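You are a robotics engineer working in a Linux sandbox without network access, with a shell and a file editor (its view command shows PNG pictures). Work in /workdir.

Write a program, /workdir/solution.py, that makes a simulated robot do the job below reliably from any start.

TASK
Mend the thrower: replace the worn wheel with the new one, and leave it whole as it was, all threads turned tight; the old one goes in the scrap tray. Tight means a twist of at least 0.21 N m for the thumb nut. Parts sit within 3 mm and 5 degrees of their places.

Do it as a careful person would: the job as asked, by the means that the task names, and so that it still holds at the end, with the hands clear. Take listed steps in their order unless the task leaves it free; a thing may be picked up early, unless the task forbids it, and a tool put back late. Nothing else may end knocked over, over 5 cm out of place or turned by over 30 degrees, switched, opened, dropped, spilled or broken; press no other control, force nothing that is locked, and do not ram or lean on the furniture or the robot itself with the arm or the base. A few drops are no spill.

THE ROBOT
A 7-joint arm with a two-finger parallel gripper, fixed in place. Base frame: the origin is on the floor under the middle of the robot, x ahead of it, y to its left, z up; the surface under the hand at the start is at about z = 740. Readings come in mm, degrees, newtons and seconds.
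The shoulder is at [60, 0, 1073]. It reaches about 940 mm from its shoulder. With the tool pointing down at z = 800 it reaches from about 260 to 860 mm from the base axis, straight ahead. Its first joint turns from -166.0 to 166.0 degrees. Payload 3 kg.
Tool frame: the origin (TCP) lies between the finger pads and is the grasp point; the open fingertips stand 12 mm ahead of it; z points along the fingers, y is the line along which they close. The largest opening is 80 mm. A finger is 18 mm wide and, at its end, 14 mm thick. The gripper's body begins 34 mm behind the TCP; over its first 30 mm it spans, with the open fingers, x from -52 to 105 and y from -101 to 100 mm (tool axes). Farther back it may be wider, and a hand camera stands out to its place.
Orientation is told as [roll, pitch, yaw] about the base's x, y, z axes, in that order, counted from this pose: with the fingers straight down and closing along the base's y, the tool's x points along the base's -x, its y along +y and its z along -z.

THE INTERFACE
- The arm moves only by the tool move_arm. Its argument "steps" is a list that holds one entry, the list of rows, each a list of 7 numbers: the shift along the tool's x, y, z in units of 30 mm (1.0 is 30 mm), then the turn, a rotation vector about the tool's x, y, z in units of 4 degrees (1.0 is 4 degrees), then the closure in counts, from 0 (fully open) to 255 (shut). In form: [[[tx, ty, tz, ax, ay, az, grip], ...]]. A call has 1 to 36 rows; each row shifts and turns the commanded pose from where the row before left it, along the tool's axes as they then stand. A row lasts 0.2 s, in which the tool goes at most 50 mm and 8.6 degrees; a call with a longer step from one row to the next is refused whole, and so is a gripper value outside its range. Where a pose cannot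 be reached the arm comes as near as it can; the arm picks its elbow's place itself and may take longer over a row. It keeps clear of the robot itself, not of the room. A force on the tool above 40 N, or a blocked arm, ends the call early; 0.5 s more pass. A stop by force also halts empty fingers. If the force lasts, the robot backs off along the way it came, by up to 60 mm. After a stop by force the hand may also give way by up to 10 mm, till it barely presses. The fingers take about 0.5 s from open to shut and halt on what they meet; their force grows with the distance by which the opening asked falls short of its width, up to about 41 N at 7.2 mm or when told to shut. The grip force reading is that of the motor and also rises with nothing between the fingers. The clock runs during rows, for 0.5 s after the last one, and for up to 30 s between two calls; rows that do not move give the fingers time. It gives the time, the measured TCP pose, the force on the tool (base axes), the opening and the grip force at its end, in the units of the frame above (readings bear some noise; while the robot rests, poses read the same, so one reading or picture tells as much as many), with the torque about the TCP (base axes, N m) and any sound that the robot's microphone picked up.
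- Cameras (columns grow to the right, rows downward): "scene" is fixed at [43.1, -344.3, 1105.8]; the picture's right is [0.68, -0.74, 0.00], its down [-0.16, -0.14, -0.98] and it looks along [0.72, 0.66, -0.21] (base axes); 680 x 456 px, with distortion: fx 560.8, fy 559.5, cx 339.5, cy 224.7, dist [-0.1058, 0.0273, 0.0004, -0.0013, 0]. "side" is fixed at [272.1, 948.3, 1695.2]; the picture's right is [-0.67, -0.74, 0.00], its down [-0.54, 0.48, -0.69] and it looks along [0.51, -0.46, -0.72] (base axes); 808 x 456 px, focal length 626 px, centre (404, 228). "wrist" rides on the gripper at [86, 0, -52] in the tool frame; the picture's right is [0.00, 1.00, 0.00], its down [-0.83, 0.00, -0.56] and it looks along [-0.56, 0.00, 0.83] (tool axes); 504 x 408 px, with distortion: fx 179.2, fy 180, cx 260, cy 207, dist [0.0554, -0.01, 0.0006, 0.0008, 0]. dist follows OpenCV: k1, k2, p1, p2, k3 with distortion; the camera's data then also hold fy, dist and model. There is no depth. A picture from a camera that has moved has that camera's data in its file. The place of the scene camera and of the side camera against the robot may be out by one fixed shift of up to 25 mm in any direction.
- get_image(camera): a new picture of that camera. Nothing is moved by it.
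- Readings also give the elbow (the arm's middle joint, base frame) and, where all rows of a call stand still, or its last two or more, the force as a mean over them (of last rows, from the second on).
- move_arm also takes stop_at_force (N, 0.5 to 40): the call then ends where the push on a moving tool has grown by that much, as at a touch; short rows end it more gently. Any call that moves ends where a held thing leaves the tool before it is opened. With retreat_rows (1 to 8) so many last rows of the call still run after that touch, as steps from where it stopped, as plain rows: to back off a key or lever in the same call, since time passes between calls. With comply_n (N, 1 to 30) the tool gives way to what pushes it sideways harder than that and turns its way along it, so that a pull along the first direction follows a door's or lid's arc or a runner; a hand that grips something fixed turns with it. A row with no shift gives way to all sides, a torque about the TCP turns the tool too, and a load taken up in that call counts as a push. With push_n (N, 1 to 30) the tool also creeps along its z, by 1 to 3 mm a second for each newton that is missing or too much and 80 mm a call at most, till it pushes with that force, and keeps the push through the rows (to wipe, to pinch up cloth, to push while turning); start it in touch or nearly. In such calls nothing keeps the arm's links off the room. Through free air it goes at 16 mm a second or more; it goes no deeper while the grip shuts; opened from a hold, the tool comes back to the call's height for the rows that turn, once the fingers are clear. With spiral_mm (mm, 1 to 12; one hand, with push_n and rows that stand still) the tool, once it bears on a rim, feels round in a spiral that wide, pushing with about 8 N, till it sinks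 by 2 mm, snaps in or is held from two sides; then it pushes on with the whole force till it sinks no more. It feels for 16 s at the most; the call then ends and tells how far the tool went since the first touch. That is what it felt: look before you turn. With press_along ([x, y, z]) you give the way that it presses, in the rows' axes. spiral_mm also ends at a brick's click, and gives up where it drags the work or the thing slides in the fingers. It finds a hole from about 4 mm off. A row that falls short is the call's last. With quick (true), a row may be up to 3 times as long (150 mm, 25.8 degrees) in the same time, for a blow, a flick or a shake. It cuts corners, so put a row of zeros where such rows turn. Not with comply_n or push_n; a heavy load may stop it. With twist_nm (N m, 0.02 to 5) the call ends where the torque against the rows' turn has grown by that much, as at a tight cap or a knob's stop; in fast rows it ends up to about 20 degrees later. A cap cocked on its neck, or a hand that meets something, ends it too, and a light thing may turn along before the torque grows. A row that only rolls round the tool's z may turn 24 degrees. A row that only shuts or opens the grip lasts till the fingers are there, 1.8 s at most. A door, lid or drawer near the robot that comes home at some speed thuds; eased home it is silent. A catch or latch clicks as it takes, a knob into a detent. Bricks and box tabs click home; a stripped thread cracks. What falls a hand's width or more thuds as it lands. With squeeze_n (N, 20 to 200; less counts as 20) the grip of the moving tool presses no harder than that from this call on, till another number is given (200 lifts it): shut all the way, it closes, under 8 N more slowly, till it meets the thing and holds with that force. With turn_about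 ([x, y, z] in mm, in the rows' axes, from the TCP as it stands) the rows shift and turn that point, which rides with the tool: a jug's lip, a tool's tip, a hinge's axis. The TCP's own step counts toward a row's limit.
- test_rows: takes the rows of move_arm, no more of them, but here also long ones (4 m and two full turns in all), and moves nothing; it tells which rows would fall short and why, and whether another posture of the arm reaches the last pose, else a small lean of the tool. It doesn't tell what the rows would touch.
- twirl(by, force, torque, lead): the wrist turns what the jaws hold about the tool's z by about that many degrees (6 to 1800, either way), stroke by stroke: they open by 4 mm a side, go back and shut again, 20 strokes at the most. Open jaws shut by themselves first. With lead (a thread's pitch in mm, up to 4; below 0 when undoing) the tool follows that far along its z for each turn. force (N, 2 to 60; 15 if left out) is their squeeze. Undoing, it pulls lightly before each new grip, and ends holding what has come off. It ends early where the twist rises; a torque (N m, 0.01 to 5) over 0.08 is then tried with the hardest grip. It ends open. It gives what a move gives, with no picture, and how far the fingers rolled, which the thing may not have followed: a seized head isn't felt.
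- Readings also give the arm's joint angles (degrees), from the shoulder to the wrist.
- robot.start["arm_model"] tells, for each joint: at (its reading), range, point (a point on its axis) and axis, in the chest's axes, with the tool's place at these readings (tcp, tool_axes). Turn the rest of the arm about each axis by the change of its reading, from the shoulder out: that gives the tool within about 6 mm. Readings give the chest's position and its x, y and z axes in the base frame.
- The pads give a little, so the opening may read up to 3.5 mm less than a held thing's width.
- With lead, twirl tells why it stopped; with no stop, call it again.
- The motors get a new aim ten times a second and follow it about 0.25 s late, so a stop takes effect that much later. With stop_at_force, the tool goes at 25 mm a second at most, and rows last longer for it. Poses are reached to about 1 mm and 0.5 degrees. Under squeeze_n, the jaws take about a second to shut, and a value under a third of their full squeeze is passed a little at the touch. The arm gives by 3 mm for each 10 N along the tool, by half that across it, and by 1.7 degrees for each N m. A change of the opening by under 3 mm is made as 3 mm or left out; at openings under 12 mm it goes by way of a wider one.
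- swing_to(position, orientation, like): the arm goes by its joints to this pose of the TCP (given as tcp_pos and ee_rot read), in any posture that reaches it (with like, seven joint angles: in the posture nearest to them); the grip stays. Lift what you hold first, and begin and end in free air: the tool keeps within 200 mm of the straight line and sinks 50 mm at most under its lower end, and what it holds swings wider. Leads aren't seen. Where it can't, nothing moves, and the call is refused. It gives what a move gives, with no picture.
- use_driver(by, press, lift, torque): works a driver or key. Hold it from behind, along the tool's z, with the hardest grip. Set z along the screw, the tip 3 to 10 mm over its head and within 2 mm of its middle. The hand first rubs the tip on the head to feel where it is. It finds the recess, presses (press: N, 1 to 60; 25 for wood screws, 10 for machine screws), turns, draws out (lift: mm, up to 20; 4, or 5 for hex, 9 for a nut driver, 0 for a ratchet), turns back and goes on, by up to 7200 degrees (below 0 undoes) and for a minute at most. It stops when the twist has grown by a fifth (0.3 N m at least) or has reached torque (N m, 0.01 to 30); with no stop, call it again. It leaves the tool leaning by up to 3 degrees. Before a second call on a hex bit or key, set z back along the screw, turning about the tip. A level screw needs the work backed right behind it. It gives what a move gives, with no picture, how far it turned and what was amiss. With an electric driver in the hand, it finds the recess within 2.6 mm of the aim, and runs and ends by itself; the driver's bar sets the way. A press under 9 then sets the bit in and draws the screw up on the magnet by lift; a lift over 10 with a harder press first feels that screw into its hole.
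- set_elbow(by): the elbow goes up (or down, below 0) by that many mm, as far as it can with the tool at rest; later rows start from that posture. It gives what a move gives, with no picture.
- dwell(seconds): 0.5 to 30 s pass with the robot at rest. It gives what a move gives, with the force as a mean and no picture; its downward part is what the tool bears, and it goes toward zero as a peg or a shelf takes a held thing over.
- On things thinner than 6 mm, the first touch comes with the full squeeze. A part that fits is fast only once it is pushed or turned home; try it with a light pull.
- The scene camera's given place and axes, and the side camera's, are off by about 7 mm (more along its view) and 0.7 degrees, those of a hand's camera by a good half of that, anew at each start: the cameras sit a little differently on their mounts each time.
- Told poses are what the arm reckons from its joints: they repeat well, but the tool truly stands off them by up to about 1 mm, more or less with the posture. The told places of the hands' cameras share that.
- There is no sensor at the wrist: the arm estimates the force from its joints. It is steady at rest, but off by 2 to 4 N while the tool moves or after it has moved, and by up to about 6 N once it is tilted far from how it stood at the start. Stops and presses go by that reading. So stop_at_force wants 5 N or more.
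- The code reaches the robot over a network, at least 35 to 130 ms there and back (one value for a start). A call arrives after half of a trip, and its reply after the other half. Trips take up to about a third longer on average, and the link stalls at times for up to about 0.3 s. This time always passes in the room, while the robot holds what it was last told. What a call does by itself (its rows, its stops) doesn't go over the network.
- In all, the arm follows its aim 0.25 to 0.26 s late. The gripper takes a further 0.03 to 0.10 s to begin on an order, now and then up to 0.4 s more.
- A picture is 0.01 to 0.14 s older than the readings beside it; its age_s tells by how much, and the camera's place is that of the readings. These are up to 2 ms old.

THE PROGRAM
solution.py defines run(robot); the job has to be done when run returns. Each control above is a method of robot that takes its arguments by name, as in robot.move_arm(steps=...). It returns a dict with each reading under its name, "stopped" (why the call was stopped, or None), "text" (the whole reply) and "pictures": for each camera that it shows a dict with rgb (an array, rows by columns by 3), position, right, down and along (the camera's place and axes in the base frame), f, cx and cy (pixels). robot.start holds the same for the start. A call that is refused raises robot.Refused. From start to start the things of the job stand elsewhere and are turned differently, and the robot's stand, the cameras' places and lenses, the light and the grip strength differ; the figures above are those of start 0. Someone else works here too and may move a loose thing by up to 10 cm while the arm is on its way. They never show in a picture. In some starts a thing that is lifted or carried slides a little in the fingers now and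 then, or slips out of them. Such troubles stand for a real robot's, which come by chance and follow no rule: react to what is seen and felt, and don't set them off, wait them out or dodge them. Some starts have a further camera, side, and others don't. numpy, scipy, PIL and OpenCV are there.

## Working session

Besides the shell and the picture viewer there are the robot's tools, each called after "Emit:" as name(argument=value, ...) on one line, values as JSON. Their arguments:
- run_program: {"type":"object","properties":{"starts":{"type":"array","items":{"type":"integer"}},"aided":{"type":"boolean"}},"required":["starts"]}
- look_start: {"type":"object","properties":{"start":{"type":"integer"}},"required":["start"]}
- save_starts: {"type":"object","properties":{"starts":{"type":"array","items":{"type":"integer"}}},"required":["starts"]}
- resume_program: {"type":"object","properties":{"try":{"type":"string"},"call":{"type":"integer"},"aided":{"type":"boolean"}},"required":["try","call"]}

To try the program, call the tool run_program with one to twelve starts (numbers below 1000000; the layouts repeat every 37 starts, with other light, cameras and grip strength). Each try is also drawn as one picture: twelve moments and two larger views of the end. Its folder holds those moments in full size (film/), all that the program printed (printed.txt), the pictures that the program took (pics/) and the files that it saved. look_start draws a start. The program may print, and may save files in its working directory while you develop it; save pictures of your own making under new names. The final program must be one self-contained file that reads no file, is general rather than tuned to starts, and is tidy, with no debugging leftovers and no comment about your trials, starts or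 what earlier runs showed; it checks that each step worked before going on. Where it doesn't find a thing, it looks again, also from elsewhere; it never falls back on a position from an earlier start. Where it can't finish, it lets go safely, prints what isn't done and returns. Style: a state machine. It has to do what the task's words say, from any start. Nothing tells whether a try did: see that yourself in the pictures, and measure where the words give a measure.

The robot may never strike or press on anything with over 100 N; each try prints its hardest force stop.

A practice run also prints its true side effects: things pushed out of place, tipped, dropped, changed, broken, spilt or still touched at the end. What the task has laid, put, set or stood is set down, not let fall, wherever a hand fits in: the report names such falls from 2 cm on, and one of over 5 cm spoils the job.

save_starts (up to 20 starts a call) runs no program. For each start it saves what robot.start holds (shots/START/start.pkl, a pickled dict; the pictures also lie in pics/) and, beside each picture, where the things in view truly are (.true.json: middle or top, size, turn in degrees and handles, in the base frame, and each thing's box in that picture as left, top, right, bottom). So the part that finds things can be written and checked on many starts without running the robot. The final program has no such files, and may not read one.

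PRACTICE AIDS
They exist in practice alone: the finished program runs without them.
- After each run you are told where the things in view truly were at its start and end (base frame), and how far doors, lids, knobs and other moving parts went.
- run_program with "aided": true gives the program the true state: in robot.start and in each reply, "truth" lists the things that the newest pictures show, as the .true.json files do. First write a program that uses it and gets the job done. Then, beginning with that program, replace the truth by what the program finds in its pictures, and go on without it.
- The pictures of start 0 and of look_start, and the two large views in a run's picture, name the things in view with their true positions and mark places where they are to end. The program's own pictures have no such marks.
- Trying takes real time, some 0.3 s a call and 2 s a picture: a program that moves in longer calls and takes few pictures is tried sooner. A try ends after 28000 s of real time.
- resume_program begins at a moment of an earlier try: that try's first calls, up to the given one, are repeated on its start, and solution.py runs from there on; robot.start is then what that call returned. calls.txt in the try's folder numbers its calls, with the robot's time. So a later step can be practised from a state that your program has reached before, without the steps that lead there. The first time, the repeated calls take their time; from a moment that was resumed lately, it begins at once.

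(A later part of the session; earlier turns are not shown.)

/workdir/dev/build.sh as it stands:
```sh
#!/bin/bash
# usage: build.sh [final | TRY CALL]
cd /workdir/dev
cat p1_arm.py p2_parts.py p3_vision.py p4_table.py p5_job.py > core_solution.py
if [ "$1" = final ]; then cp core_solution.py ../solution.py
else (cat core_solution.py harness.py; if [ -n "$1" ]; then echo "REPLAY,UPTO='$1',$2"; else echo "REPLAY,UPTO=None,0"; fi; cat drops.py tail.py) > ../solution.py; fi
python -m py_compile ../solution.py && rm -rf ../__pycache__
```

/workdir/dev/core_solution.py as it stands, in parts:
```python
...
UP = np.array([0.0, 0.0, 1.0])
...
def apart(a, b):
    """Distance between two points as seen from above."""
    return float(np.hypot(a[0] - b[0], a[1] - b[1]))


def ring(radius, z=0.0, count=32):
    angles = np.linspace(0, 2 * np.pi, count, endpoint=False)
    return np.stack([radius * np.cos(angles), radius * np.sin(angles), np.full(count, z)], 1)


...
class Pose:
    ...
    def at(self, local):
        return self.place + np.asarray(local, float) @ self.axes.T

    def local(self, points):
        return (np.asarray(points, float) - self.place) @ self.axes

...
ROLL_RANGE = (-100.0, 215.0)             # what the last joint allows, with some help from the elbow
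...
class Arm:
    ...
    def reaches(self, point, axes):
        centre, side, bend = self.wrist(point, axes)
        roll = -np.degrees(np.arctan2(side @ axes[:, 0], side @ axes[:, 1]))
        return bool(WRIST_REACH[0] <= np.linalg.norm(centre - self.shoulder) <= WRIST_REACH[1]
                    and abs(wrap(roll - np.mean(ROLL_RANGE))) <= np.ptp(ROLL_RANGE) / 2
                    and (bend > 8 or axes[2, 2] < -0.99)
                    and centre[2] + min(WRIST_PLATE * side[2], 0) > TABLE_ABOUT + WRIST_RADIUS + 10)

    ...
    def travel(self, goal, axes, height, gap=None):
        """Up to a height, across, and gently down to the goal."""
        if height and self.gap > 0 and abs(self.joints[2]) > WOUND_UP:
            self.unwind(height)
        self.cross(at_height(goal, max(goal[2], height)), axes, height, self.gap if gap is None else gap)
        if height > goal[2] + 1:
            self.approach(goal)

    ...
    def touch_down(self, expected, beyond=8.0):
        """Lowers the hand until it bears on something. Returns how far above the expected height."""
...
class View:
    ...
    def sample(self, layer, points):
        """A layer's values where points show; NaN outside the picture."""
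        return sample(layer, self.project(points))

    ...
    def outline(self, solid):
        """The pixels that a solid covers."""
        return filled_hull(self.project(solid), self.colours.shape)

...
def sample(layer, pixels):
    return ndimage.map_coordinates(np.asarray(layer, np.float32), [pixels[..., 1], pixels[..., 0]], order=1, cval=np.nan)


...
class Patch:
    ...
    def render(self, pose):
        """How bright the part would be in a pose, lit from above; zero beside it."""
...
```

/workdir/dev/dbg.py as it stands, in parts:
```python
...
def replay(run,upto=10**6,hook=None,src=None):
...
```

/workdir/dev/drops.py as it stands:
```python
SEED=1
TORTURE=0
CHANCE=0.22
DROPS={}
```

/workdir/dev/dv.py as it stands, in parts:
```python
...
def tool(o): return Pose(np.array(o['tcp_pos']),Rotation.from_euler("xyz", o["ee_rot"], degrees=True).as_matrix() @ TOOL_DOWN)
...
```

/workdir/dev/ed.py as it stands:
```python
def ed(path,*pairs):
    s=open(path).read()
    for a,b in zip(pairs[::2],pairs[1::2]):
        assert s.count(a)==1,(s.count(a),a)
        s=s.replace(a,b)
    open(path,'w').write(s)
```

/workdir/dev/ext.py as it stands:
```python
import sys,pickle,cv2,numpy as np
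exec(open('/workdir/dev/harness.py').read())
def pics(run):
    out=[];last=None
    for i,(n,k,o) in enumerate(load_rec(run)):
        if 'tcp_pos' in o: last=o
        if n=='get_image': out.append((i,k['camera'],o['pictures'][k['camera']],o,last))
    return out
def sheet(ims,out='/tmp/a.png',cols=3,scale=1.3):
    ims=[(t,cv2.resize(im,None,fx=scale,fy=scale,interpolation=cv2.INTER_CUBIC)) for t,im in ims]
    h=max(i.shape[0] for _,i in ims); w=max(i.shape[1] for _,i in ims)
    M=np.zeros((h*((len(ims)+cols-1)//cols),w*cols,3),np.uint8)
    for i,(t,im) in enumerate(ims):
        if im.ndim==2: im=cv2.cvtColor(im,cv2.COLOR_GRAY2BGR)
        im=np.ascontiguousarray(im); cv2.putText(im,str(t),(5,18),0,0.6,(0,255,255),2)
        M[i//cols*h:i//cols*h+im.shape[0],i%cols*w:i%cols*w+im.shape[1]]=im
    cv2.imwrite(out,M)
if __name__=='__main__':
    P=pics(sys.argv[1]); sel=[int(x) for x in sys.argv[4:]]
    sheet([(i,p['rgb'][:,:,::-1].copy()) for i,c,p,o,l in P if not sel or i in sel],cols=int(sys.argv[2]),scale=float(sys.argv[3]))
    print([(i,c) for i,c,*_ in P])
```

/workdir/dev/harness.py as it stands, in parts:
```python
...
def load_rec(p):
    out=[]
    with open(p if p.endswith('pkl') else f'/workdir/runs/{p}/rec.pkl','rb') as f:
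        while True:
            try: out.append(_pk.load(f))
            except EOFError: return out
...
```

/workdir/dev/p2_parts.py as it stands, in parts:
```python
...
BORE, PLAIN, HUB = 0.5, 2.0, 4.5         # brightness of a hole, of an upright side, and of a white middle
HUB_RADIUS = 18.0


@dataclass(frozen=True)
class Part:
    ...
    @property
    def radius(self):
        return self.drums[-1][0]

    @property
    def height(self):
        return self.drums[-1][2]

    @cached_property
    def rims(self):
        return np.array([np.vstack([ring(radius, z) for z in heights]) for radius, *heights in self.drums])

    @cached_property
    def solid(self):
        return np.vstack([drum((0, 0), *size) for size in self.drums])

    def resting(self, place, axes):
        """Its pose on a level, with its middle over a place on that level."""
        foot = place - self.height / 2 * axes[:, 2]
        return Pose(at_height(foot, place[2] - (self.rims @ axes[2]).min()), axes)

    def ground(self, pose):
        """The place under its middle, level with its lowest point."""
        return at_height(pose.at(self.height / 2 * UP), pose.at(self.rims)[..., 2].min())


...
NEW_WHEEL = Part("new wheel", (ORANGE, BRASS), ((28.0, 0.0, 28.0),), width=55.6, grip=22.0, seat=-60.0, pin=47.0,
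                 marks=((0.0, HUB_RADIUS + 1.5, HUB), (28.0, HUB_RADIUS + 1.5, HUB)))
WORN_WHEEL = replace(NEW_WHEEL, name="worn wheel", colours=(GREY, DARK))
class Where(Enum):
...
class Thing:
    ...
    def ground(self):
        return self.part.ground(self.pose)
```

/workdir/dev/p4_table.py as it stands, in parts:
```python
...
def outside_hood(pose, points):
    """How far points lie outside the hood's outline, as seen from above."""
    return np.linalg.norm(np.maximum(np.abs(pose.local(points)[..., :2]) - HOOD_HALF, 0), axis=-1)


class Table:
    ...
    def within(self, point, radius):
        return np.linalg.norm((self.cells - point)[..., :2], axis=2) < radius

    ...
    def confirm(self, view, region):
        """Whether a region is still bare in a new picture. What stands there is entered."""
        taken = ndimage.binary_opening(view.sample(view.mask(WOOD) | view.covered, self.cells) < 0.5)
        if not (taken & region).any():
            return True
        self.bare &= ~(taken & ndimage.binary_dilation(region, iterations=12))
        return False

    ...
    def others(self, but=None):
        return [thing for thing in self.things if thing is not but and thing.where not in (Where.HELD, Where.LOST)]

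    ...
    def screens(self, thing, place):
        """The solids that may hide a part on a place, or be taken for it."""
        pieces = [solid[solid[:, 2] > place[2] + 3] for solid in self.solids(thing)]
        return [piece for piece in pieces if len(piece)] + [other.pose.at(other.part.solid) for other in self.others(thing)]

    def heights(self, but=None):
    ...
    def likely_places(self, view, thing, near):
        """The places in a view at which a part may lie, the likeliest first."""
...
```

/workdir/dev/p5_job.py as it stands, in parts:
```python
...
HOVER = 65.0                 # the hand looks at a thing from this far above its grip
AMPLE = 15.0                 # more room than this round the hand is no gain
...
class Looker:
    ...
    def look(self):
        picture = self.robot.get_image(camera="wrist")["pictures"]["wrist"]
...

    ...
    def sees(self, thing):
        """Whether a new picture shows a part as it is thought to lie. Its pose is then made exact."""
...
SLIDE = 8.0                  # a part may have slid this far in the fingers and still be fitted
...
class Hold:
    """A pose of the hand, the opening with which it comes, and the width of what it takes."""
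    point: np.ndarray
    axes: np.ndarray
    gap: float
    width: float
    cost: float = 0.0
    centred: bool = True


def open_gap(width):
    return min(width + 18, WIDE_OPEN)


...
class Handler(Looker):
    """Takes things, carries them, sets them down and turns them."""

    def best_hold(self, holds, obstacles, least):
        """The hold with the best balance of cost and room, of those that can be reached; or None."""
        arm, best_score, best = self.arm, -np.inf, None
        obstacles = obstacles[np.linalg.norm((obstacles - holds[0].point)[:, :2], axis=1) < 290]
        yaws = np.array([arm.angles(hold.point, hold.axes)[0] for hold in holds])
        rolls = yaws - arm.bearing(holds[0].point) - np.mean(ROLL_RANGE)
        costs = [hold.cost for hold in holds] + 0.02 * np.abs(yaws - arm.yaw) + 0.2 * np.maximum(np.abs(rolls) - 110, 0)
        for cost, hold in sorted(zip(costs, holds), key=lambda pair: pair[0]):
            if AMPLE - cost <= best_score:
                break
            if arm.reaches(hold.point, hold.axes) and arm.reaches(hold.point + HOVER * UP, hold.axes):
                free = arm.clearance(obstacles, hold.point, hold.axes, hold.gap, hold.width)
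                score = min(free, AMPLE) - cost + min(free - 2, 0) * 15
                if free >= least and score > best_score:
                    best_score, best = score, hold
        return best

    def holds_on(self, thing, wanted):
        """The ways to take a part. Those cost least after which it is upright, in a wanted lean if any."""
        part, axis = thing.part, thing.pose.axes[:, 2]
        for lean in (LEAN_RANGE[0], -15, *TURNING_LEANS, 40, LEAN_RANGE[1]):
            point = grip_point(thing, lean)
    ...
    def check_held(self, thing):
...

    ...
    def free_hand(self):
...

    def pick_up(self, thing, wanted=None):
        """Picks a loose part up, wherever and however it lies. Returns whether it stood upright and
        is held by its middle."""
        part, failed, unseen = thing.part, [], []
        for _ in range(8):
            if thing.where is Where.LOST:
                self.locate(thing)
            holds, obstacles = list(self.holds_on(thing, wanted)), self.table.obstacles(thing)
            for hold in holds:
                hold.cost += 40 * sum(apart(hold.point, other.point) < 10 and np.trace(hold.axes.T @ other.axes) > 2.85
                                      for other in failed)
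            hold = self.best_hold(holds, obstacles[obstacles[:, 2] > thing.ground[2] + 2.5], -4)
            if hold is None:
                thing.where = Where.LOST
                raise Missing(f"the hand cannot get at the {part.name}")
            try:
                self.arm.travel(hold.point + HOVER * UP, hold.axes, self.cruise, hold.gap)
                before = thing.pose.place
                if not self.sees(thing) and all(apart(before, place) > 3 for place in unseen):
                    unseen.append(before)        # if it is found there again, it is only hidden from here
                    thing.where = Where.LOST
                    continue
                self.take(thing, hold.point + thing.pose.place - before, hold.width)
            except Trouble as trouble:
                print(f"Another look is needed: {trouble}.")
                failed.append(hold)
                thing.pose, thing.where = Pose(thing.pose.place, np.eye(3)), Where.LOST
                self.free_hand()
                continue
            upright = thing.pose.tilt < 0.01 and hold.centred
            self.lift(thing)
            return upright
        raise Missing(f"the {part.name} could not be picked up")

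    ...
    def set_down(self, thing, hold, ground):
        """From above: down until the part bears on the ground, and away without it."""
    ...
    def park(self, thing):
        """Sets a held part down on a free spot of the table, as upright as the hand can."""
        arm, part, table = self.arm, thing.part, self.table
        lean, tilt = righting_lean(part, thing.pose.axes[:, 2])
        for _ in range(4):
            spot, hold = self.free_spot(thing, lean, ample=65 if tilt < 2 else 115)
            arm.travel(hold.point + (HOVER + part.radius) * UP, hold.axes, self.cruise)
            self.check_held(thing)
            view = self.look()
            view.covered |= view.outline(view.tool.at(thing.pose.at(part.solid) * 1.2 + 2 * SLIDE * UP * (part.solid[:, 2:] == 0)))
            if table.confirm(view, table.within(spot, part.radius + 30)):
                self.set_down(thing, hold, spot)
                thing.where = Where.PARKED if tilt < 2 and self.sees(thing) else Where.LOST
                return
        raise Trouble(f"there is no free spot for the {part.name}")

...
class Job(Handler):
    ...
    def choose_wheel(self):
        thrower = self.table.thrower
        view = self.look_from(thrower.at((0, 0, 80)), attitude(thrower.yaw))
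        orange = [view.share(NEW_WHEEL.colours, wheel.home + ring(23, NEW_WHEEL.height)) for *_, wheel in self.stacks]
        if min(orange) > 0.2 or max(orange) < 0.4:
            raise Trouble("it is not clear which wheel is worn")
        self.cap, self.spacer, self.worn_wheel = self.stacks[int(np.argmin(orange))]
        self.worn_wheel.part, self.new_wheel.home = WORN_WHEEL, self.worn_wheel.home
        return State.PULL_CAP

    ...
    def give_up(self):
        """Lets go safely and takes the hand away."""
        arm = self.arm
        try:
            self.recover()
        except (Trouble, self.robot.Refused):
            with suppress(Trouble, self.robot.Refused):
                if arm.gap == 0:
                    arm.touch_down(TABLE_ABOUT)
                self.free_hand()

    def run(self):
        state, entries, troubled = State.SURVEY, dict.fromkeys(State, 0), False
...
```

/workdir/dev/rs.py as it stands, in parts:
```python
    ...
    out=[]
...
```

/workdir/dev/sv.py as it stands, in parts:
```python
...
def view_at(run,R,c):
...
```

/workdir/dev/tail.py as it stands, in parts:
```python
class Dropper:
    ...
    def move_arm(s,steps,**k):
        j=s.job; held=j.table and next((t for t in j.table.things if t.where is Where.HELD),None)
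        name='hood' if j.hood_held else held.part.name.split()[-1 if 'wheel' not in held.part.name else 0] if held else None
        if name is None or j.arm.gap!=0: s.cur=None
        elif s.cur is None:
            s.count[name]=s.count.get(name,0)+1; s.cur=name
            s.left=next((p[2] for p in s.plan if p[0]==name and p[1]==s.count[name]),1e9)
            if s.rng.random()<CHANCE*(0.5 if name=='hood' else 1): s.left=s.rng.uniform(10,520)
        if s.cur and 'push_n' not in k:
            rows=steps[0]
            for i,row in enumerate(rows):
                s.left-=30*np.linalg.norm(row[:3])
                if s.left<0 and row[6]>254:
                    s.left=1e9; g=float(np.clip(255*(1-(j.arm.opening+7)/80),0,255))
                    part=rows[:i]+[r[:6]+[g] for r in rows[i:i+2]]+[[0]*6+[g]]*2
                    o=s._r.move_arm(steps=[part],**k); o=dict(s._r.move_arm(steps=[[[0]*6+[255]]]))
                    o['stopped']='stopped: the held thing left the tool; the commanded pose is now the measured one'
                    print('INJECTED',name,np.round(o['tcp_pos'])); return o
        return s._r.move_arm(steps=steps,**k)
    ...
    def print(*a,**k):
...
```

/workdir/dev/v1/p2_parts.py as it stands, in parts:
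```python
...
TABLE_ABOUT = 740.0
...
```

```bash
cd /workdir/dev; cat ed.py; cat sv.py; cat dv.py; python - <<'E'
from ed import ed
ed('p2_parts.py','''    def resting(self, place, axes):''','''    @cached_property
    def coloured(self):
        """Convex pieces that cover what shows its colour; of a wheel, the faces of its tyre."""
        if not any(tone == HUB for *_, tone in self.marks):
            return [self.solid]
        edges = np.array([[ring(radius, z, 12) for radius in (HUB_RADIUS + 2, self.radius + 1)] for z in (0, self.height)])
        return [np.vstack(face[:, [k - 1, k]]) for face in edges[1:] for k in range(12)]

    def resting(self, place, axes):''')
ed('p4_table.py','''        return [piece for piece in pieces if len(piece)] + [other.pose.at(other.part.solid) for other in self.others(thing)]
''','''        for other in self.others(thing):
            if set(other.part.colours) & set(thing.part.colours) and not self.under_hood(other):
                pieces += [other.pose.at(piece) for piece in other.part.coloured]
        return [piece for piece in pieces if len(piece)]

    def under_hood(self, thing):
        return (self.hood is not None and outside_hood(self.hood, thing.pose.place) == 0
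                and self.hood.local(thing.pose.place)[2] < -5)
''')
E
python pick.py 2 1.6 028_start171:174,186
```

```text
def ed(path,*pairs):
    s=open(path).read()
    for a,b in zip(pairs[::2],pairs[1::2]):
        assert s.count(a)==1,(s.count(a),a)
        s=s.replace(a,b)
    open(path,'w').write(s)
# sv.py RUN:call:part ... fits a part at its true place in one recorded picture
from dv import *
from ext import load_rec,sheet
import re
P={'nut':NUT,'cap':CAP,'spacer':SPACER,'wheel':NEW_WHEEL}
def view_at(run,R,c):
    last=open((__import__('glob').glob(f'../runs/{run}/brief.txt')+[f'../runs/{run}/printed.txt'])[0]).read().split('mount [')[1].split(']')[0]; m=np.array(last.split(),float)
    p=R[c][2]['pictures']['wrist']; k=c
    while 'tcp_pos' not in R[k][2]: k-=1
    o=R[k][2]
    return View(p,wood_hue(R[0][2]['pictures']['wrist']),m,Pose(np.array(o['tcp_pos']),attitude(*o['ee_rot'][::-1])),o['opening'])
if __name__=='__main__':
  ims=[]
  for a in sys.argv[1:]:
    run,c,nm=a.split(':'); c=int(c); R=load_rec(run); v=view_at(run,R,c); part=P[nm]
    t=min([t for t in R[c][2]['truth'] if t['name'].endswith(nm)],key=lambda t:apart(t['centre'],v.tool.place))
    z=740 if t['centre'][2]<775 else 783
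    g=at_height(t['centre'],z); p=Patch(v,part,g,[]); fs=fit_stance([p],g); r=[f for f in fs if abs(f.pose.tilt-t['tilt'])<10 or 180 not in part.stances][0]
    print(a,t,r.pose.place,round(r.match,2),round(r.shading,2))
    ims.append((a[4:],R[c][2]['pictures']['wrist']['rgb'][:,:,::-1].copy()))
    im=np.dstack([p.coloured*255,(p.render(r.pose)>0)*120,~p.shown*200]).astype(np.uint8)
    ims.append(('',cv2.resize(im,(504,408),interpolation=0)))
  sheet(ims,cols=4,scale=0.65)
import sys,time,glob,json
exec(open('/workdir/dev/core_solution.py').read())
from ext import *
np.set_printoptions(suppress=True,linewidth=200,precision=2)
def tool(o): return Pose(np.array(o['tcp_pos']),Rotation.from_euler("xyz", o["ee_rot"], degrees=True).as_matrix() @ TOOL_DOWN)
PAL=np.array([(60,90,140),(220,220,220),(255,100,0),(0,0,255),(0,140,255),(0,255,255),(0,128,0),(100,255,150),(130,130,130),(30,30,30)],np.uint8)
def mapim(T,hood,marks=(),spot=None):
    h=T.heights(hood); im=cv2.applyColorMap(np.clip(h*1.8,0,255).astype(np.uint8),cv2.COLORMAP_JET); im[~T.top]=60
    if spot is not None: im[outside_hood(spot,T.cells)==0]=(255,255,255)
    for m in marks: im[T.within(m,10)]=(255,0,255)
    return im[::-1,::-1].copy()
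```

View /tmp/a.png

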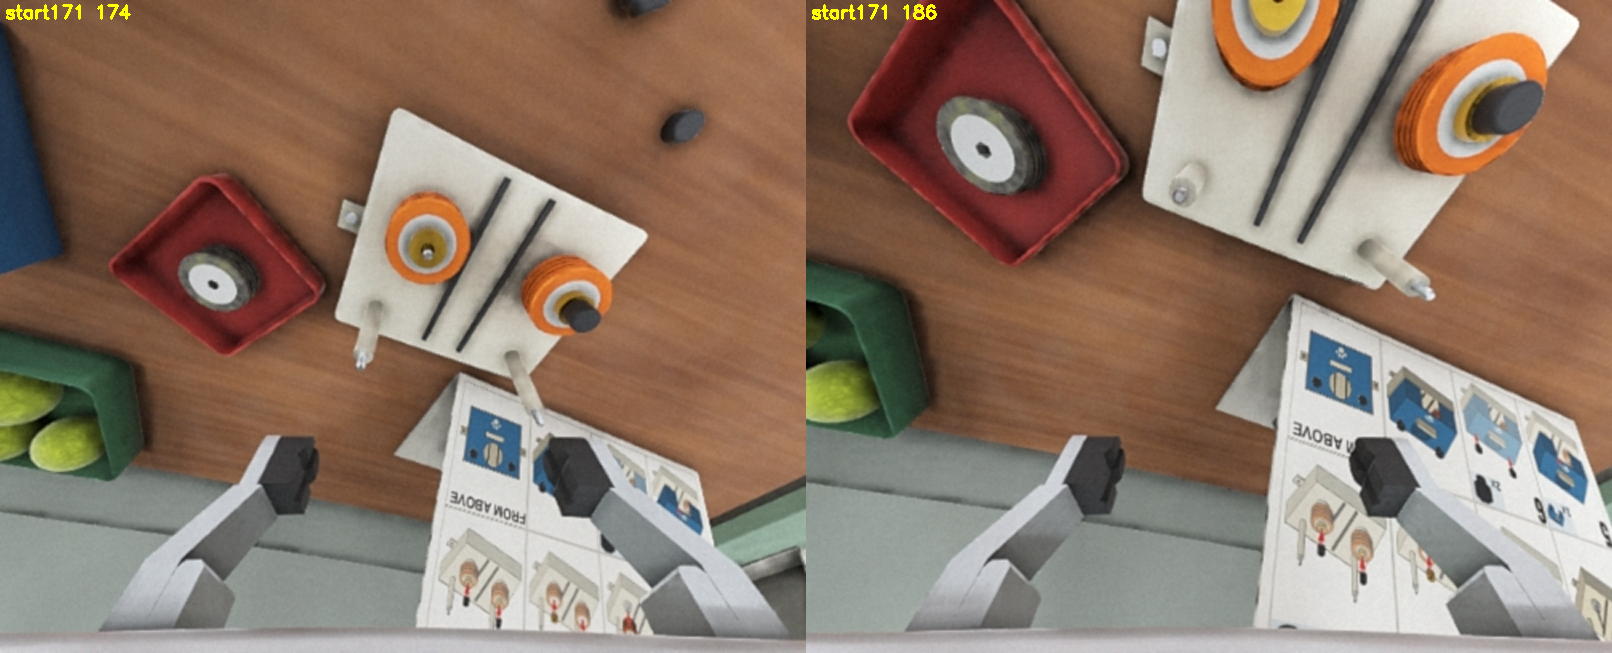

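```bash
cd /workdir/dev; python - <<'E'
from ed import ed
ed('p2_parts.py','''    @cached_property
    def coloured(self):
        """Convex pieces that cover what shows its colour; of a wheel, the faces of its tyre."""
        if not any(tone == HUB for *_, tone in self.marks):
            return [self.solid]
        edges = np.array([[ring(radius, z, 12) for radius in (HUB_RADIUS + 2, self.radius + 1)] for z in (0, self.height)])
        return [np.vstack(face[:, [k - 1, k]]) for face in edges[1:] for k in range(12)]

''','',
'''HUB_RADIUS = 18.0
''','''HUB_RADIUS = 18.0
TYRE = [np.vstack([ring(radius, count=12)[[k - 1, k]] for radius in (20, 29)]) for k in range(12)]   # in convex pieces
''',
'''        return self.part.ground(self.pose)
''','''        return self.part.ground(self.pose)

    @property
    def coloured(self):
        """Convex solids that cover what shows its colour from above."""
        if self.part in (NEW_WHEEL, WORN_WHEEL):
            return [self.ground + self.part.height * UP + piece for piece in TYRE]
        return [self.pose.at(self.part.solid)]
''')
ed('p4_table.py','pieces += [other.pose.at(piece) for piece in other.part.coloured]','pieces += other.coloured')
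ed('p5_job.py',
'''    """Takes things, carries them, sets them down and turns them."""

''','''    """Takes things, carries them, sets them down and turns them."""

    def __init__(self, robot):
        super().__init__(robot)
        self.failed = []

    @contextmanager
    def attempt(self, hold):
        """A hold with which something goes wrong is avoided from then on."""
        try:
            yield
        except Trouble:
            self.failed.append(hold)
            raise

''',
'''        costs = [hold.cost for hold in holds] + 0.02 * np.abs(yaws - arm.yaw) + 0.2 * np.maximum(np.abs(rolls) - 110, 0)
        for cost, hold in sorted(zip(costs, holds), key=lambda pair: pair[0]):
            if AMPLE - cost <= best_score:
                break
            if arm.reaches(hold.point, hold.axes) and arm.reaches(hold.point + HOVER * UP, hold.axes):
''','''        for hold in holds:
            hold.cost += 40 * sum(hold.is_like(other) for other in self.failed)
        costs = [hold.cost for hold in holds] + 0.02 * np.abs(yaws - arm.yaw) + 0.2 * np.maximum(np.abs(rolls) - 110, 0)
        for cost, roll, hold in sorted(zip(costs, rolls, holds), key=lambda entry: entry[0]):
            if AMPLE - cost <= best_score:
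                break
            if abs(roll) < np.ptp(ROLL_RANGE) / 2 and all(arm.reaches(hold.point + up * UP, hold.axes) for up in (0, HOVER)):
''',
'''    centred: bool = True

''','''    centred: bool = True

    def is_like(self, other):
        return apart(self.point, other.point) < 50 and np.trace(self.axes.T @ other.axes) > 2.85

''',
'''        part, failed, unseen = thing.part, [], []
''','''        part, unseen = thing.part, []
''',
'''            for hold in holds:
                hold.cost += 40 * sum(apart(hold.point, other.point) < 10 and np.trace(hold.axes.T @ other.axes) > 2.85
                                      for other in failed)
''','',
'''                failed.append(hold)
                thing.pose,''','''                self.failed.append(hold)
                thing.pose,''',
'''            arm.travel(hold.point + (HOVER + part.radius) * UP, hold.axes, self.cruise)
            self.check_held(thing)
            view = self.look()
            view.covered |= view.outline(view.tool.at(thing.pose.at(part.solid) * 1.2 + 2 * SLIDE * UP * (part.solid[:, 2:] == 0)))
            if table.confirm(view, table.within(spot, part.radius + 30)):
                self.set_down(thing, hold, spot)
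                thing.where = Where.PARKED if tilt < 2 and self.sees(thing) else Where.LOST
                return
''','''            self.failed.append(hold)             # until it has worked
            arm.travel(hold.point + (HOVER + part.radius) * UP, hold.axes, self.cruise)
            self.check_held(thing)
            view = self.look()
            held = thing.pose.at(part.solid) * 1.2 + 2 * SLIDE * UP * (part.solid[:, 2:] == 0)
            view.covered |= view.outline(view.tool.at(held))
            if table.confirm(view, table.within(spot, part.radius + 30)):
                self.set_down(thing, hold, spot)
                self.failed.pop()
                thing.where = Where.PARKED if tilt < 2 and self.sees(thing) else Where.LOST
                return
''',
'''
    @contextmanager
    def attempt(self, hold):
        """A hold with which something goes wrong is avoided from then on."""
        try:
            yield
        except Trouble:
            self.failed.append(hold)
            raise
''','',
'''        self.failed = []
''','''        self.failed = []         # holds with which something went wrong; their like is avoided
''',
'''            with suppress(Trouble, self.robot.Refused):
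                if arm.gap == 0:
                    arm.touch_down(TABLE_ABOUT)
                self.free_hand()
''','''            with suppress(Trouble, self.robot.Refused):
                if arm.gap == 0:
                    arm.touch_down(TABLE_ABOUT)
            with suppress(Trouble, self.robot.Refused):
                self.free_hand()
''')
E
./build.sh; ls snap | tail -3; cat > t21.py <<'E'
from dbg import *
G,j,fr=replay('028_start171',174)
import dv
from sv import view_at
R=load_rec('028_start171')
# port the table into the new code
N=dv.__dict__
def P(p): return p and N['Pose'](p.place,p.axes)
T=N['Table'].__new__(N['Table']); T.__dict__.update(j.table.__dict__)
T.thrower,T.hood,T.tray,T.hood_spot=map(P,(T.thrower,T.hood,T.tray,T.hood_spot))
parts={p.name:p for p in (N['NUT'],N['CAP'],N['SPACER'],N['NEW_WHEEL'],N['WORN_WHEEL'])}
new={id(t):N['Thing'](parts[t.part.name],t.home,P(t.pose),N['Where'][t.where.name]) for t in T.things}
T.things=list(new.values()); sp=new[id(j.spacer)]
print(sp.pose.place,sp.home,sp.where)
for c in (174,176,182,186):
    v=view_at('028_start171',R,c); print(c,T.likely_places(v,sp,sp.pose.place))
    f=N['fit_stance']([N['Patch'](v,sp.part,sp.home,T.screens(sp,sp.home))],sp.home); print([(x.pose.place,round(x.pose.tilt),round(x.match,2)) for x in f[:2]])
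E
python t21.py
```

```text
020.py
[651.  241.3 854. ] [650.15 241.48 823.5 ] Where.LOST
174 [array([646.3 , 240.17, 823.5 ]), array([637.79, 327.09, 823.5 ]), array([646.74, 239.78, 823.5 ]), array([641.02, 240.35, 842.5 ]), array([646.42, 240.11, 823.5 ]), array([646.94, 239.22, 823.5 ])]
[(array([650.64, 241.68, 835.5 ]), 90, np.float64(0.58)), (array([642.19, 238.44, 835.5 ]), 90, np.float64(0.58))]
176 [array([647.46, 237.65, 823.5 ]), array([636.25, 233.73, 842.5 ]), array([647.62, 236.82, 823.5 ])]
[(array([646.6 , 233.15, 835.5 ]), 90, np.float64(0.62)), (array([648.25, 242.03, 835.5 ]), 90, np.float64(0.62))]
182 [array([648.98, 241.7 , 823.5 ]), array([649.56, 241.16, 823.5 ]), array([647.24, 241.73, 842.5 ])]
[(array([648.98, 241.7 , 823.5 ]), 0, np.float64(0.69)), (array([641.94, 245.65, 835.5 ]), 90, np.float64(0.61))]
186 [array([657.46, 238.67, 842.5 ]), array([653.62, 240.17, 823.5 ]), array([652.43, 246.96, 823.5 ]), array([671.05, 326.24, 823.5 ])]
[(array([649.47, 243.44, 835.5 ]), 90, np.float64(0.61)), (array([655.37, 250.25, 835.5 ]), 90, np.float64(0.61))]
```

```bash
cd /workdir/dev; cat >> t21.py <<'E'
from ext import sheet
ims=[]
for c in (174,176,182,186):
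    v=view_at('028_start171',R,c); p=N['Patch'](v,sp.part,sp.home,T.screens(sp,sp.home))
    f=N['fit_part']([p],sp.home,np.eye(3),2); print(f.pose.place,f.match,f.shading)
    step=(1.5*12+22)/50; pts=p.eye.at(step*N['level_grid'](p.zoom*N['UP'],50,1.0))
    rgb=np.dstack([np.nan_to_num(v.sample(v.rgb[...,k],pts)) for k in (2,1,0)]).astype(np.uint8)
    ims.append((str(c),cv2.resize(rgb,(400,400))))
    im=np.dstack([p.coloured*255,(p.render(f.pose)>0)*120,~p.shown*200]).astype(np.uint8)
    ims.append(('',cv2.resize(im,(400,400),interpolation=0)))
sheet(ims,cols=4,scale=0.9)
E
python t21.py | tail -4
```

```text
[651.93 242.83 823.5 ] 0.5552573591066138 0.006089194368477594
[654.53 241.   823.5 ] 0.5629526983222868 -0.11560807607086097
[648.98 241.7  823.5 ] 0.6882792455351825 -0.000635206325907516
[647.34 242.65 823.5 ] 0.5770461604810082 -0.004859299282373328
```

View /tmp/a.png

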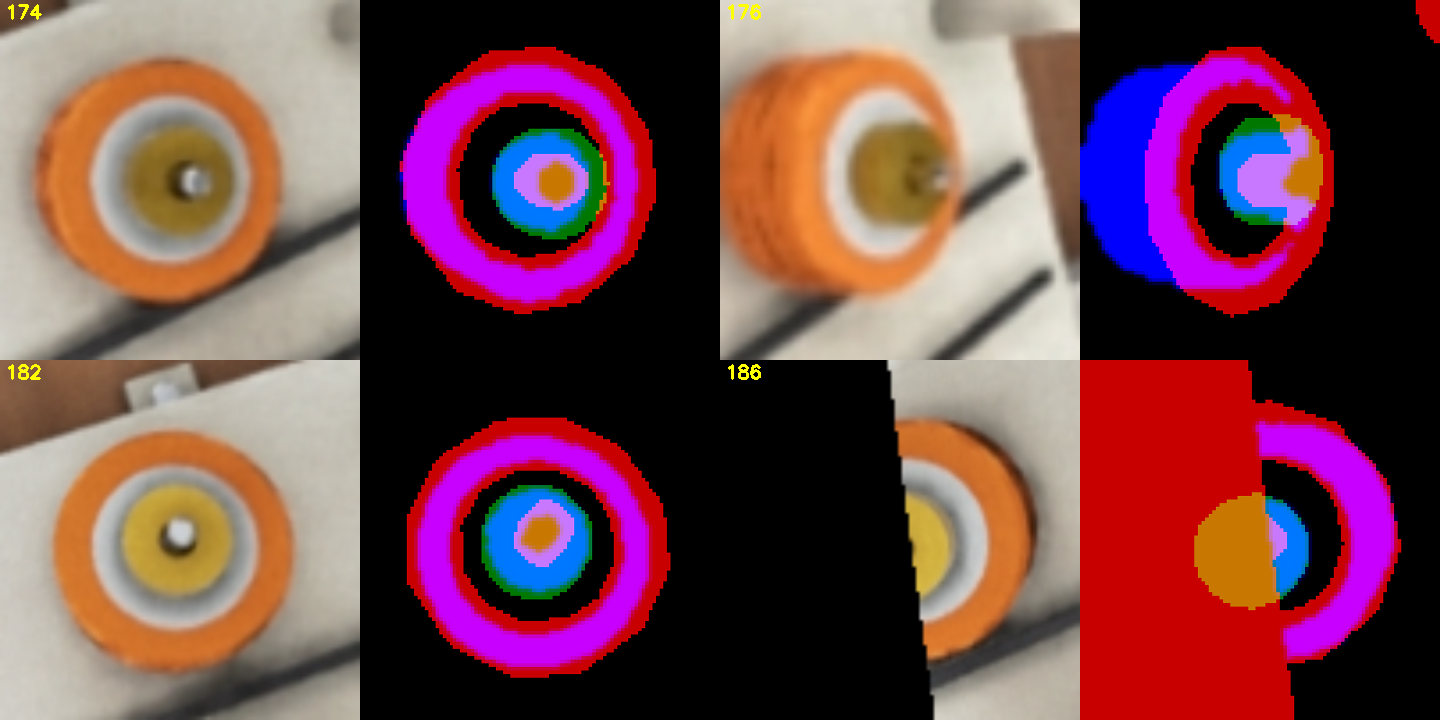

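```bash
cd /workdir/dev; python - <<'E'
from ed import ed
ed('tail.py','''        if s.cur and 'push_n' not in k:
''','''            if s.count[name]==1 and name not in ('new',) and s.rng.random()<EARLY: s.left=s.rng.uniform(8,45)
        if s.cur and ('near',name) not in s.count and any(f.name=='slip_on' for f in _tb.extract_stack()):
            s.count['near',name]=1
            if s.rng.random()<NEAR: s.left=s.rng.uniform(2,32)
        if s.cur and 'push_n' not in k:
''')
E
printf 'SEED=2\nTORTURE=0\nCHANCE=0\nNEAR=0.7\nEARLY=0.4\nDROPS={}\n' > drops.py; ./build.sh
```

```text
(no output)
```

Emit:
run_program(starts=[173,174,181,182,183,191,195,184], aided=true)

```text
start 173: the program ran to its end; ended at 1311 s after 589 calls; force stops 0; side effects: none; picture: runs/029_start173/film.png
truly, at the start (base frame, mm): drive wheel middle [650.0, 457.0, 809.0], turned -90.0 degrees; new wheel middle [448.0, 216.0, 754.0], turned -5.0 degrees; brass spacer middle [650.0, 343.0, 827.0], turned -90.0 degrees; blue hood middle [675.0, 400.0, 831.0], turned -90.0 degrees; thumb nut middle [731.0, 472.0, 867.0], turned -90.0 degrees; thumb nut middle [731.0, 328.0, 867.0], turned -90.0 degrees; worn wheel middle [650.0, 343.0, 809.0], turned -90.0 degrees; thrower scrap top [750.0, 142.0, 744.0], turned 146.0 degrees
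truly, at the end (base frame, mm): drive wheel middle [650.0, 457.0, 809.0], turned -90.0 degrees; brass spacer middle [650.0, 457.0, 827.0], turned -90.0 degrees; new wheel middle [650.0, 343.0, 809.0], turned 92.0 degrees; brass spacer middle [650.0, 343.0, 827.0], turned -97.0 degrees; blue hood middle [700.0, -71.0, 788.0], turned 0.0 degrees; shaft cap middle [650.0, 457.0, 839.0], turned -90.0 degrees; shaft cap middle [525.0, 330.0, 747.0], turned 134.0 degrees; thumb nut middle [506.0, 511.0, 752.0], turned -100.0 degrees; thumb nut middle [485.0, 410.0, 752.0], turned -127.0 degrees; worn wheel middle [751.0, 142.0, 758.0], turned -70.0 degrees; thrower scrap top [750.0, 142.0, 744.0], turned 146.0 degrees; scrap tray middle [750.0, 142.0, 755.0], turned 146.0 degrees; tennis ball middle [985.0, -85.0, 776.0], turned -90.0 degrees

start 174: the program ran to its end; ended at 2112 s after 964 calls; force stops 0; side effects: none; picture: runs/029_start174/film.png
truly, at the start (base frame, mm): drive wheel middle [600.0, 357.0, 809.0], turned -90.0 degrees; new wheel middle [651.0, 83.0, 754.0], turned -130.0 degrees; brass spacer middle [600.0, 243.0, 827.0], turned -90.0 degrees; blue hood middle [625.0, 300.0, 831.0], turned -90.0 degrees; thumb nut middle [681.0, 372.0, 867.0], turned -90.0 degrees; thumb nut middle [681.0, 228.0, 867.0], turned -90.0 degrees; worn wheel middle [600.0, 243.0, 809.0], turned -90.0 degrees; thrower scrap top [715.0, -120.0, 744.0], turned -90.0 degrees
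truly, at the end (base frame, mm): drive wheel middle [600.0, 357.0, 809.0], turned -90.0 degrees; brass spacer middle [600.0, 357.0, 827.0], turned -90.0 degrees; new wheel middle [651.0, 83.0, 754.0], turned -130.0 degrees; brass spacer middle [600.0, 243.0, 827.0], turned -90.0 degrees; blue hood middle [485.0, 641.0, 788.0], turned -90.0 degrees; shaft cap middle [600.0, 357.0, 839.0], turned -90.0 degrees; shaft cap middle [475.0, 365.0, 747.0], turned -78.0 degrees; thumb nut middle [436.0, 209.0, 752.0], turned -47.0 degrees; thumb nut middle [416.0, 311.0, 752.0], turned 30.0 degrees; worn wheel middle [600.0, 243.0, 809.0], turned -90.0 degrees; thrower scrap top [715.0, -120.0, 744.0], turned -90.0 degrees; ball thrower leaflet middle [960.0, 589.0, 873.0], turned -77.0 degrees

start 181: the program ran to its end; ended at 944 s after 399 calls; force stops 0; side effects: none; picture: runs/029_start181/film.png
truly, at the start (base frame, mm): drive wheel middle [600.0, 457.0, 809.0], turned -90.0 degrees; new wheel middle [404.0, 258.0, 754.0], turned 27.0 degrees; blue hood middle [625.0, 400.0, 831.0], turned -90.0 degrees; thumb nut middle [681.0, 472.0, 867.0], turned -90.0 degrees; thumb nut middle [681.0, 328.0, 867.0], turned -90.0 degrees; worn wheel middle [600.0, 343.0, 809.0], turned -90.0 degrees; thrower scrap top [715.0, -20.0, 744.0], turned -90.0 degrees
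truly, at the end (base frame, mm): new wheel middle [600.0, 343.0, 809.0], turned -30.0 degrees; blue hood middle [625.0, 401.0, 831.0], turned -90.0 degrees; thumb nut middle [681.0, 472.0, 867.0], turned -94.0 degrees; thumb nut middle [681.0, 328.0, 867.0], turned 77.0 degrees; worn wheel middle [716.0, -20.0, 758.0], turned -91.0 degrees; thrower scrap top [716.0, -20.0, 744.0], turned -90.0 degrees; ball thrower leaflet middle [980.0, 708.0, 873.0], turned -96.0 degrees

start 182: the program ran to its end; ended at 4567 s after 1852 calls; force stops 0; side effects: none; picture: runs/029_start182/film.png
truly, at the start (base frame, mm): new wheel middle [330.0, 364.0, 754.0], turned 52.0 degrees; blue hood middle [194.0, 689.0, 831.0], turned -45.0 degrees; thumb nut middle [183.0, 780.0, 867.0], turned -45.0 degrees; thumb nut middle [285.0, 678.0, 867.0], turned -45.0 degrees; thrower scrap top [555.0, 456.0, 744.0], turned -45.0 degrees; scrap tray middle [555.0, 456.0, 755.0], turned -45.0 degrees
truly, at the end (base frame, mm): drive wheel middle [136.0, 712.0, 809.0], turned -45.0 degrees; brass spacer middle [136.0, 712.0, 827.0], turned -45.0 degrees; new wheel middle [330.0, 364.0, 754.0], turned 52.0 degrees; brass spacer middle [217.0, 631.0, 827.0], turned -45.0 degrees; blue hood middle [-107.0, 710.0, 788.0], turned -45.0 degrees; shaft cap middle [136.0, 712.0, 839.0], turned -45.0 degrees; shaft cap middle [217.0, 631.0, 840.0], turned -45.0 degrees; thumb nut middle [145.0, 460.0, 752.0], turned 75.0 degrees; thumb nut middle [84.0, 540.0, 752.0], turned -88.0 degrees; worn wheel middle [217.0, 631.0, 809.0], turned -45.0 degrees; thrower scrap top [555.0, 456.0, 744.0], turned -45.0 degrees; scrap tray middle [555.0, 456.0, 755.0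], turned -45.0 degrees; ball thrower leaflet middle [208.0, 1033.0, 873.0], turned -44.0 degrees

start 183: the program ran to its end; ended at 1516 s after 686 calls; force stops 0; side effects: none; picture: runs/029_start183/film.png
truly, at the start (base frame, mm): new wheel middle [611.0, 91.0, 754.0], turned -95.0 degrees; blue hood middle [675.0, 350.0, 831.0], turned -90.0 degrees; thumb nut middle [731.0, 422.0, 867.0], turned -90.0 degrees; thumb nut middle [731.0, 278.0, 867.0], turned -90.0 degrees; worn wheel middle [650.0, 293.0, 809.0], turned -90.0 degrees; thrower scrap top [780.0, 153.0, 744.0], turned -106.0 degrees
truly, at the end (base frame, mm): new wheel middle [650.0, 293.0, 809.0], turned 29.0 degrees; blue hood middle [675.0, 350.0, 831.0], turned -90.0 degrees; thumb nut middle [731.0, 422.0, 867.0], turned -95.0 degrees; thumb nut middle [731.0, 278.0, 867.0], turned 139.0 degrees; worn wheel middle [779.0, 154.0, 758.0], turned -71.0 degrees; thrower scrap top [781.0, 153.0, 744.0], turned -106.0 degrees; scrap tray middle [781.0, 153.0, 755.0], turned -106.0 degrees; ball thrower leaflet middle [979.0, 601.0, 873.0], turned -88.0 degrees

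start 191: the program ran to its end; ended at 1378 s after 546 calls; force stops 0; side effects: none; picture: runs/029_start191/film.png
truly, at the start (base frame, mm): drive wheel middle [700.0, 457.0, 809.0], turned -90.0 degrees; new wheel middle [783.0, 194.0, 754.0], turned 90.0 degrees; blue hood middle [725.0, 400.0, 831.0], turned -90.0 degrees; thumb nut middle [781.0, 472.0, 867.0], turned -90.0 degrees; thumb nut middle [781.0, 328.0, 867.0], turned -90.0 degrees; thrower scrap top [657.0, 150.0, 744.0], turned -80.0 degrees
truly, at the end (base frame, mm): new wheel middle [700.0, 343.0, 809.0], turned -88.0 degrees; blue hood middle [725.0, 400.0, 831.0], turned -90.0 degrees; thumb nut middle [781.0, 472.0, 867.0], turned -72.0 degrees; thumb nut middle [781.0, 328.0, 867.0], turned -33.0 degrees; worn wheel middle [657.0, 150.0, 758.0], turned -80.0 degrees; thrower scrap top [657.0, 150.0, 744.0], turned -80.0 degrees; scrap tray middle [657.0, 150.0, 755.0], turned -80.0 degrees

start 195: the program ran to its end; ended at 1125 s after 458 calls; force stops 0; side effects: none; picture: runs/029_start195/film.png
truly, at the start (base frame, mm): drive wheel middle [600.0, 557.0, 809.0], turned -90.0 degrees; new wheel middle [486.0, 250.0, 754.0], turned -125.0 degrees; blue hood middle [625.0, 500.0, 831.0], turned -90.0 degrees; thumb nut middle [681.0, 572.0, 867.0], turned -90.0 degrees; thumb nut middle [681.0, 428.0, 867.0], turned -90.0 degrees; worn wheel middle [600.0, 443.0, 809.0], turned -90.0 degrees; thrower scrap top [731.0, 309.0, 744.0], turned 115.0 degrees
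truly, at the end (base frame, mm): drive wheel middle [600.0, 557.0, 809.0], turned -90.0 degrees; brass spacer middle [600.0, 557.0, 827.0], turned -90.0 degrees; new wheel middle [487.0, 253.0, 754.0], turned -125.0 degrees; brass spacer middle [600.0, 443.0, 828.0], turned -105.0 degrees; blue hood middle [437.0, 139.0, 803.0], turned -69.0 degrees; shaft cap middle [600.0, 557.0, 839.0], turned -90.0 degrees; shaft cap middle [600.0, 443.0, 840.0], turned -90.0 degrees; thumb nut middle [374.0, 431.0, 755.0], turned 145.0 degrees; thumb nut middle [429.0, 514.0, 752.0], turned -137.0 degrees; worn wheel middle [600.0, 443.0, 809.0], turned -105.0 degrees; scrap tray middle [731.0, 309.0, 755.0], turned 115.0 degrees

start 184: the program ran to its end; ended at 2817 s after 1256 calls; force stops 0; side effects: none; picture: runs/029_start184/film.png
truly, at the start (base frame, mm): drive wheel middle [700.0, 457.0, 809.0], turned -90.0 degrees; new wheel middle [842.0, 230.0, 754.0], turned -136.0 degrees; blue hood middle [725.0, 400.0, 831.0], turned -90.0 degrees; thumb nut middle [781.0, 472.0, 867.0], turned -90.0 degrees; thumb nut middle [781.0, 328.0, 867.0], turned -90.0 degrees; thrower scrap top [815.0, -20.0, 744.0], turned -90.0 degrees
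truly, at the end (base frame, mm): drive wheel middle [700.0, 457.0, 809.0], turned -90.0 degrees; brass spacer middle [700.0, 457.0, 827.0], turned -90.0 degrees; new wheel middle [842.0, 230.0, 754.0], turned -136.0 degrees; brass spacer middle [700.0, 343.0, 827.0], turned -90.0 degrees; blue hood middle [555.0, 65.0, 788.0], turned -90.0 degrees; shaft cap middle [700.0, 457.0, 839.0], turned -90.0 degrees; shaft cap middle [700.0, 343.0, 840.0], turned -104.0 degrees; thumb nut middle [555.0, 490.0, 752.0], turned -136.0 degrees; thumb nut middle [536.0, 389.0, 752.0], turned -115.0 degrees; worn wheel middle [700.0, 343.0, 809.0], turned -90.0 degrees; thrower scrap top [815.0, -20.0, 744.0], turned -90.0 degrees; scrap tray middle [815.0, -20.0, 755.0], turned -90.0 degrees; tennis ball middle [1040.0, 0.0, 776.0], turned -90.0 degrees
```

```bash
cd /workdir/dev; python rs.py 029 | cut -c1-900
```

```text
029_start173 0p | 104 DROP hood | 136 DROP cap 0 | REAL 173 take_spacer 0p 0p | 227 DROP new 177 | REAL 263 fit_wheel 0 | 304 DROP spacer 392:[the spacer is nowhere to be seen.] 480:[the spacer is nowhere to be seen.] 583:[the spacer is nowhere to be seen.] FAIL 585
029_start174 0p | 48 DROP nut 180 65 | 134 DROP hood | 183 DROP spacer 119 116 57 61 57 399:miss 117 121 489:miss 61 536:miss 538:[the spacer could not be picked up.] 60 61 121 62 115 741:miss 115 121 62 852:[the spacer could not be picked up.] 959:[the spacer is nowhere to be seen.] FAIL 961
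029_start181 0p | 116 DROP spacer 0 0 0p | 233 DROP spacer 0 0 OK 397
029_start182 0p | 101 DROP cap 109 116 293:miss 48 501:[the shaft cap is nowhere to be seen.] 114 109 692:miss 112 115 111 930:miss 124 1149:[the shaft cap is nowhere to be seen.] 118 131 116 112 1514:miss 24 118 74 106 1847:miss 1849:[the shaft cap could not be picked up.] FAIL 1851
029_start183 0p | 84 DROP hood | 130 DROP spacer 25 61 124 0 0 | REAL 426 fit_wheel 0p | 451 DROP new 1 | 523 DROP cap 0 | 583 DROP nut 0 OK 681
029_start184 0p | 137 DROP cap 132 142 158 137 134 134 116 133 519:miss 521:[the shaft cap could not be picked up.] 135 61 82 879:[the shaft cap is nowhere to be seen.] 137 104 130 138 128 131 1154:miss 101 127 1253:[the shaft cap could not be picked up.] FAIL 1255
029_start191 0p | 43 DROP nut 90 65 | 225 DROP new 2 | 282 DROP spacer 0 | 335 DROP cap 0 0 0p OK 542
029_start195 0p | 105 DROP hood | 136 DROP cap 116 291:[the shaft cap is nowhere to be seen.] 90 92 437:[something is in the hand's way.] 440:[something is in the hand's way.] 443:[something is in the hand's way.] 446:[something is in the hand's way.] FAIL 456
```

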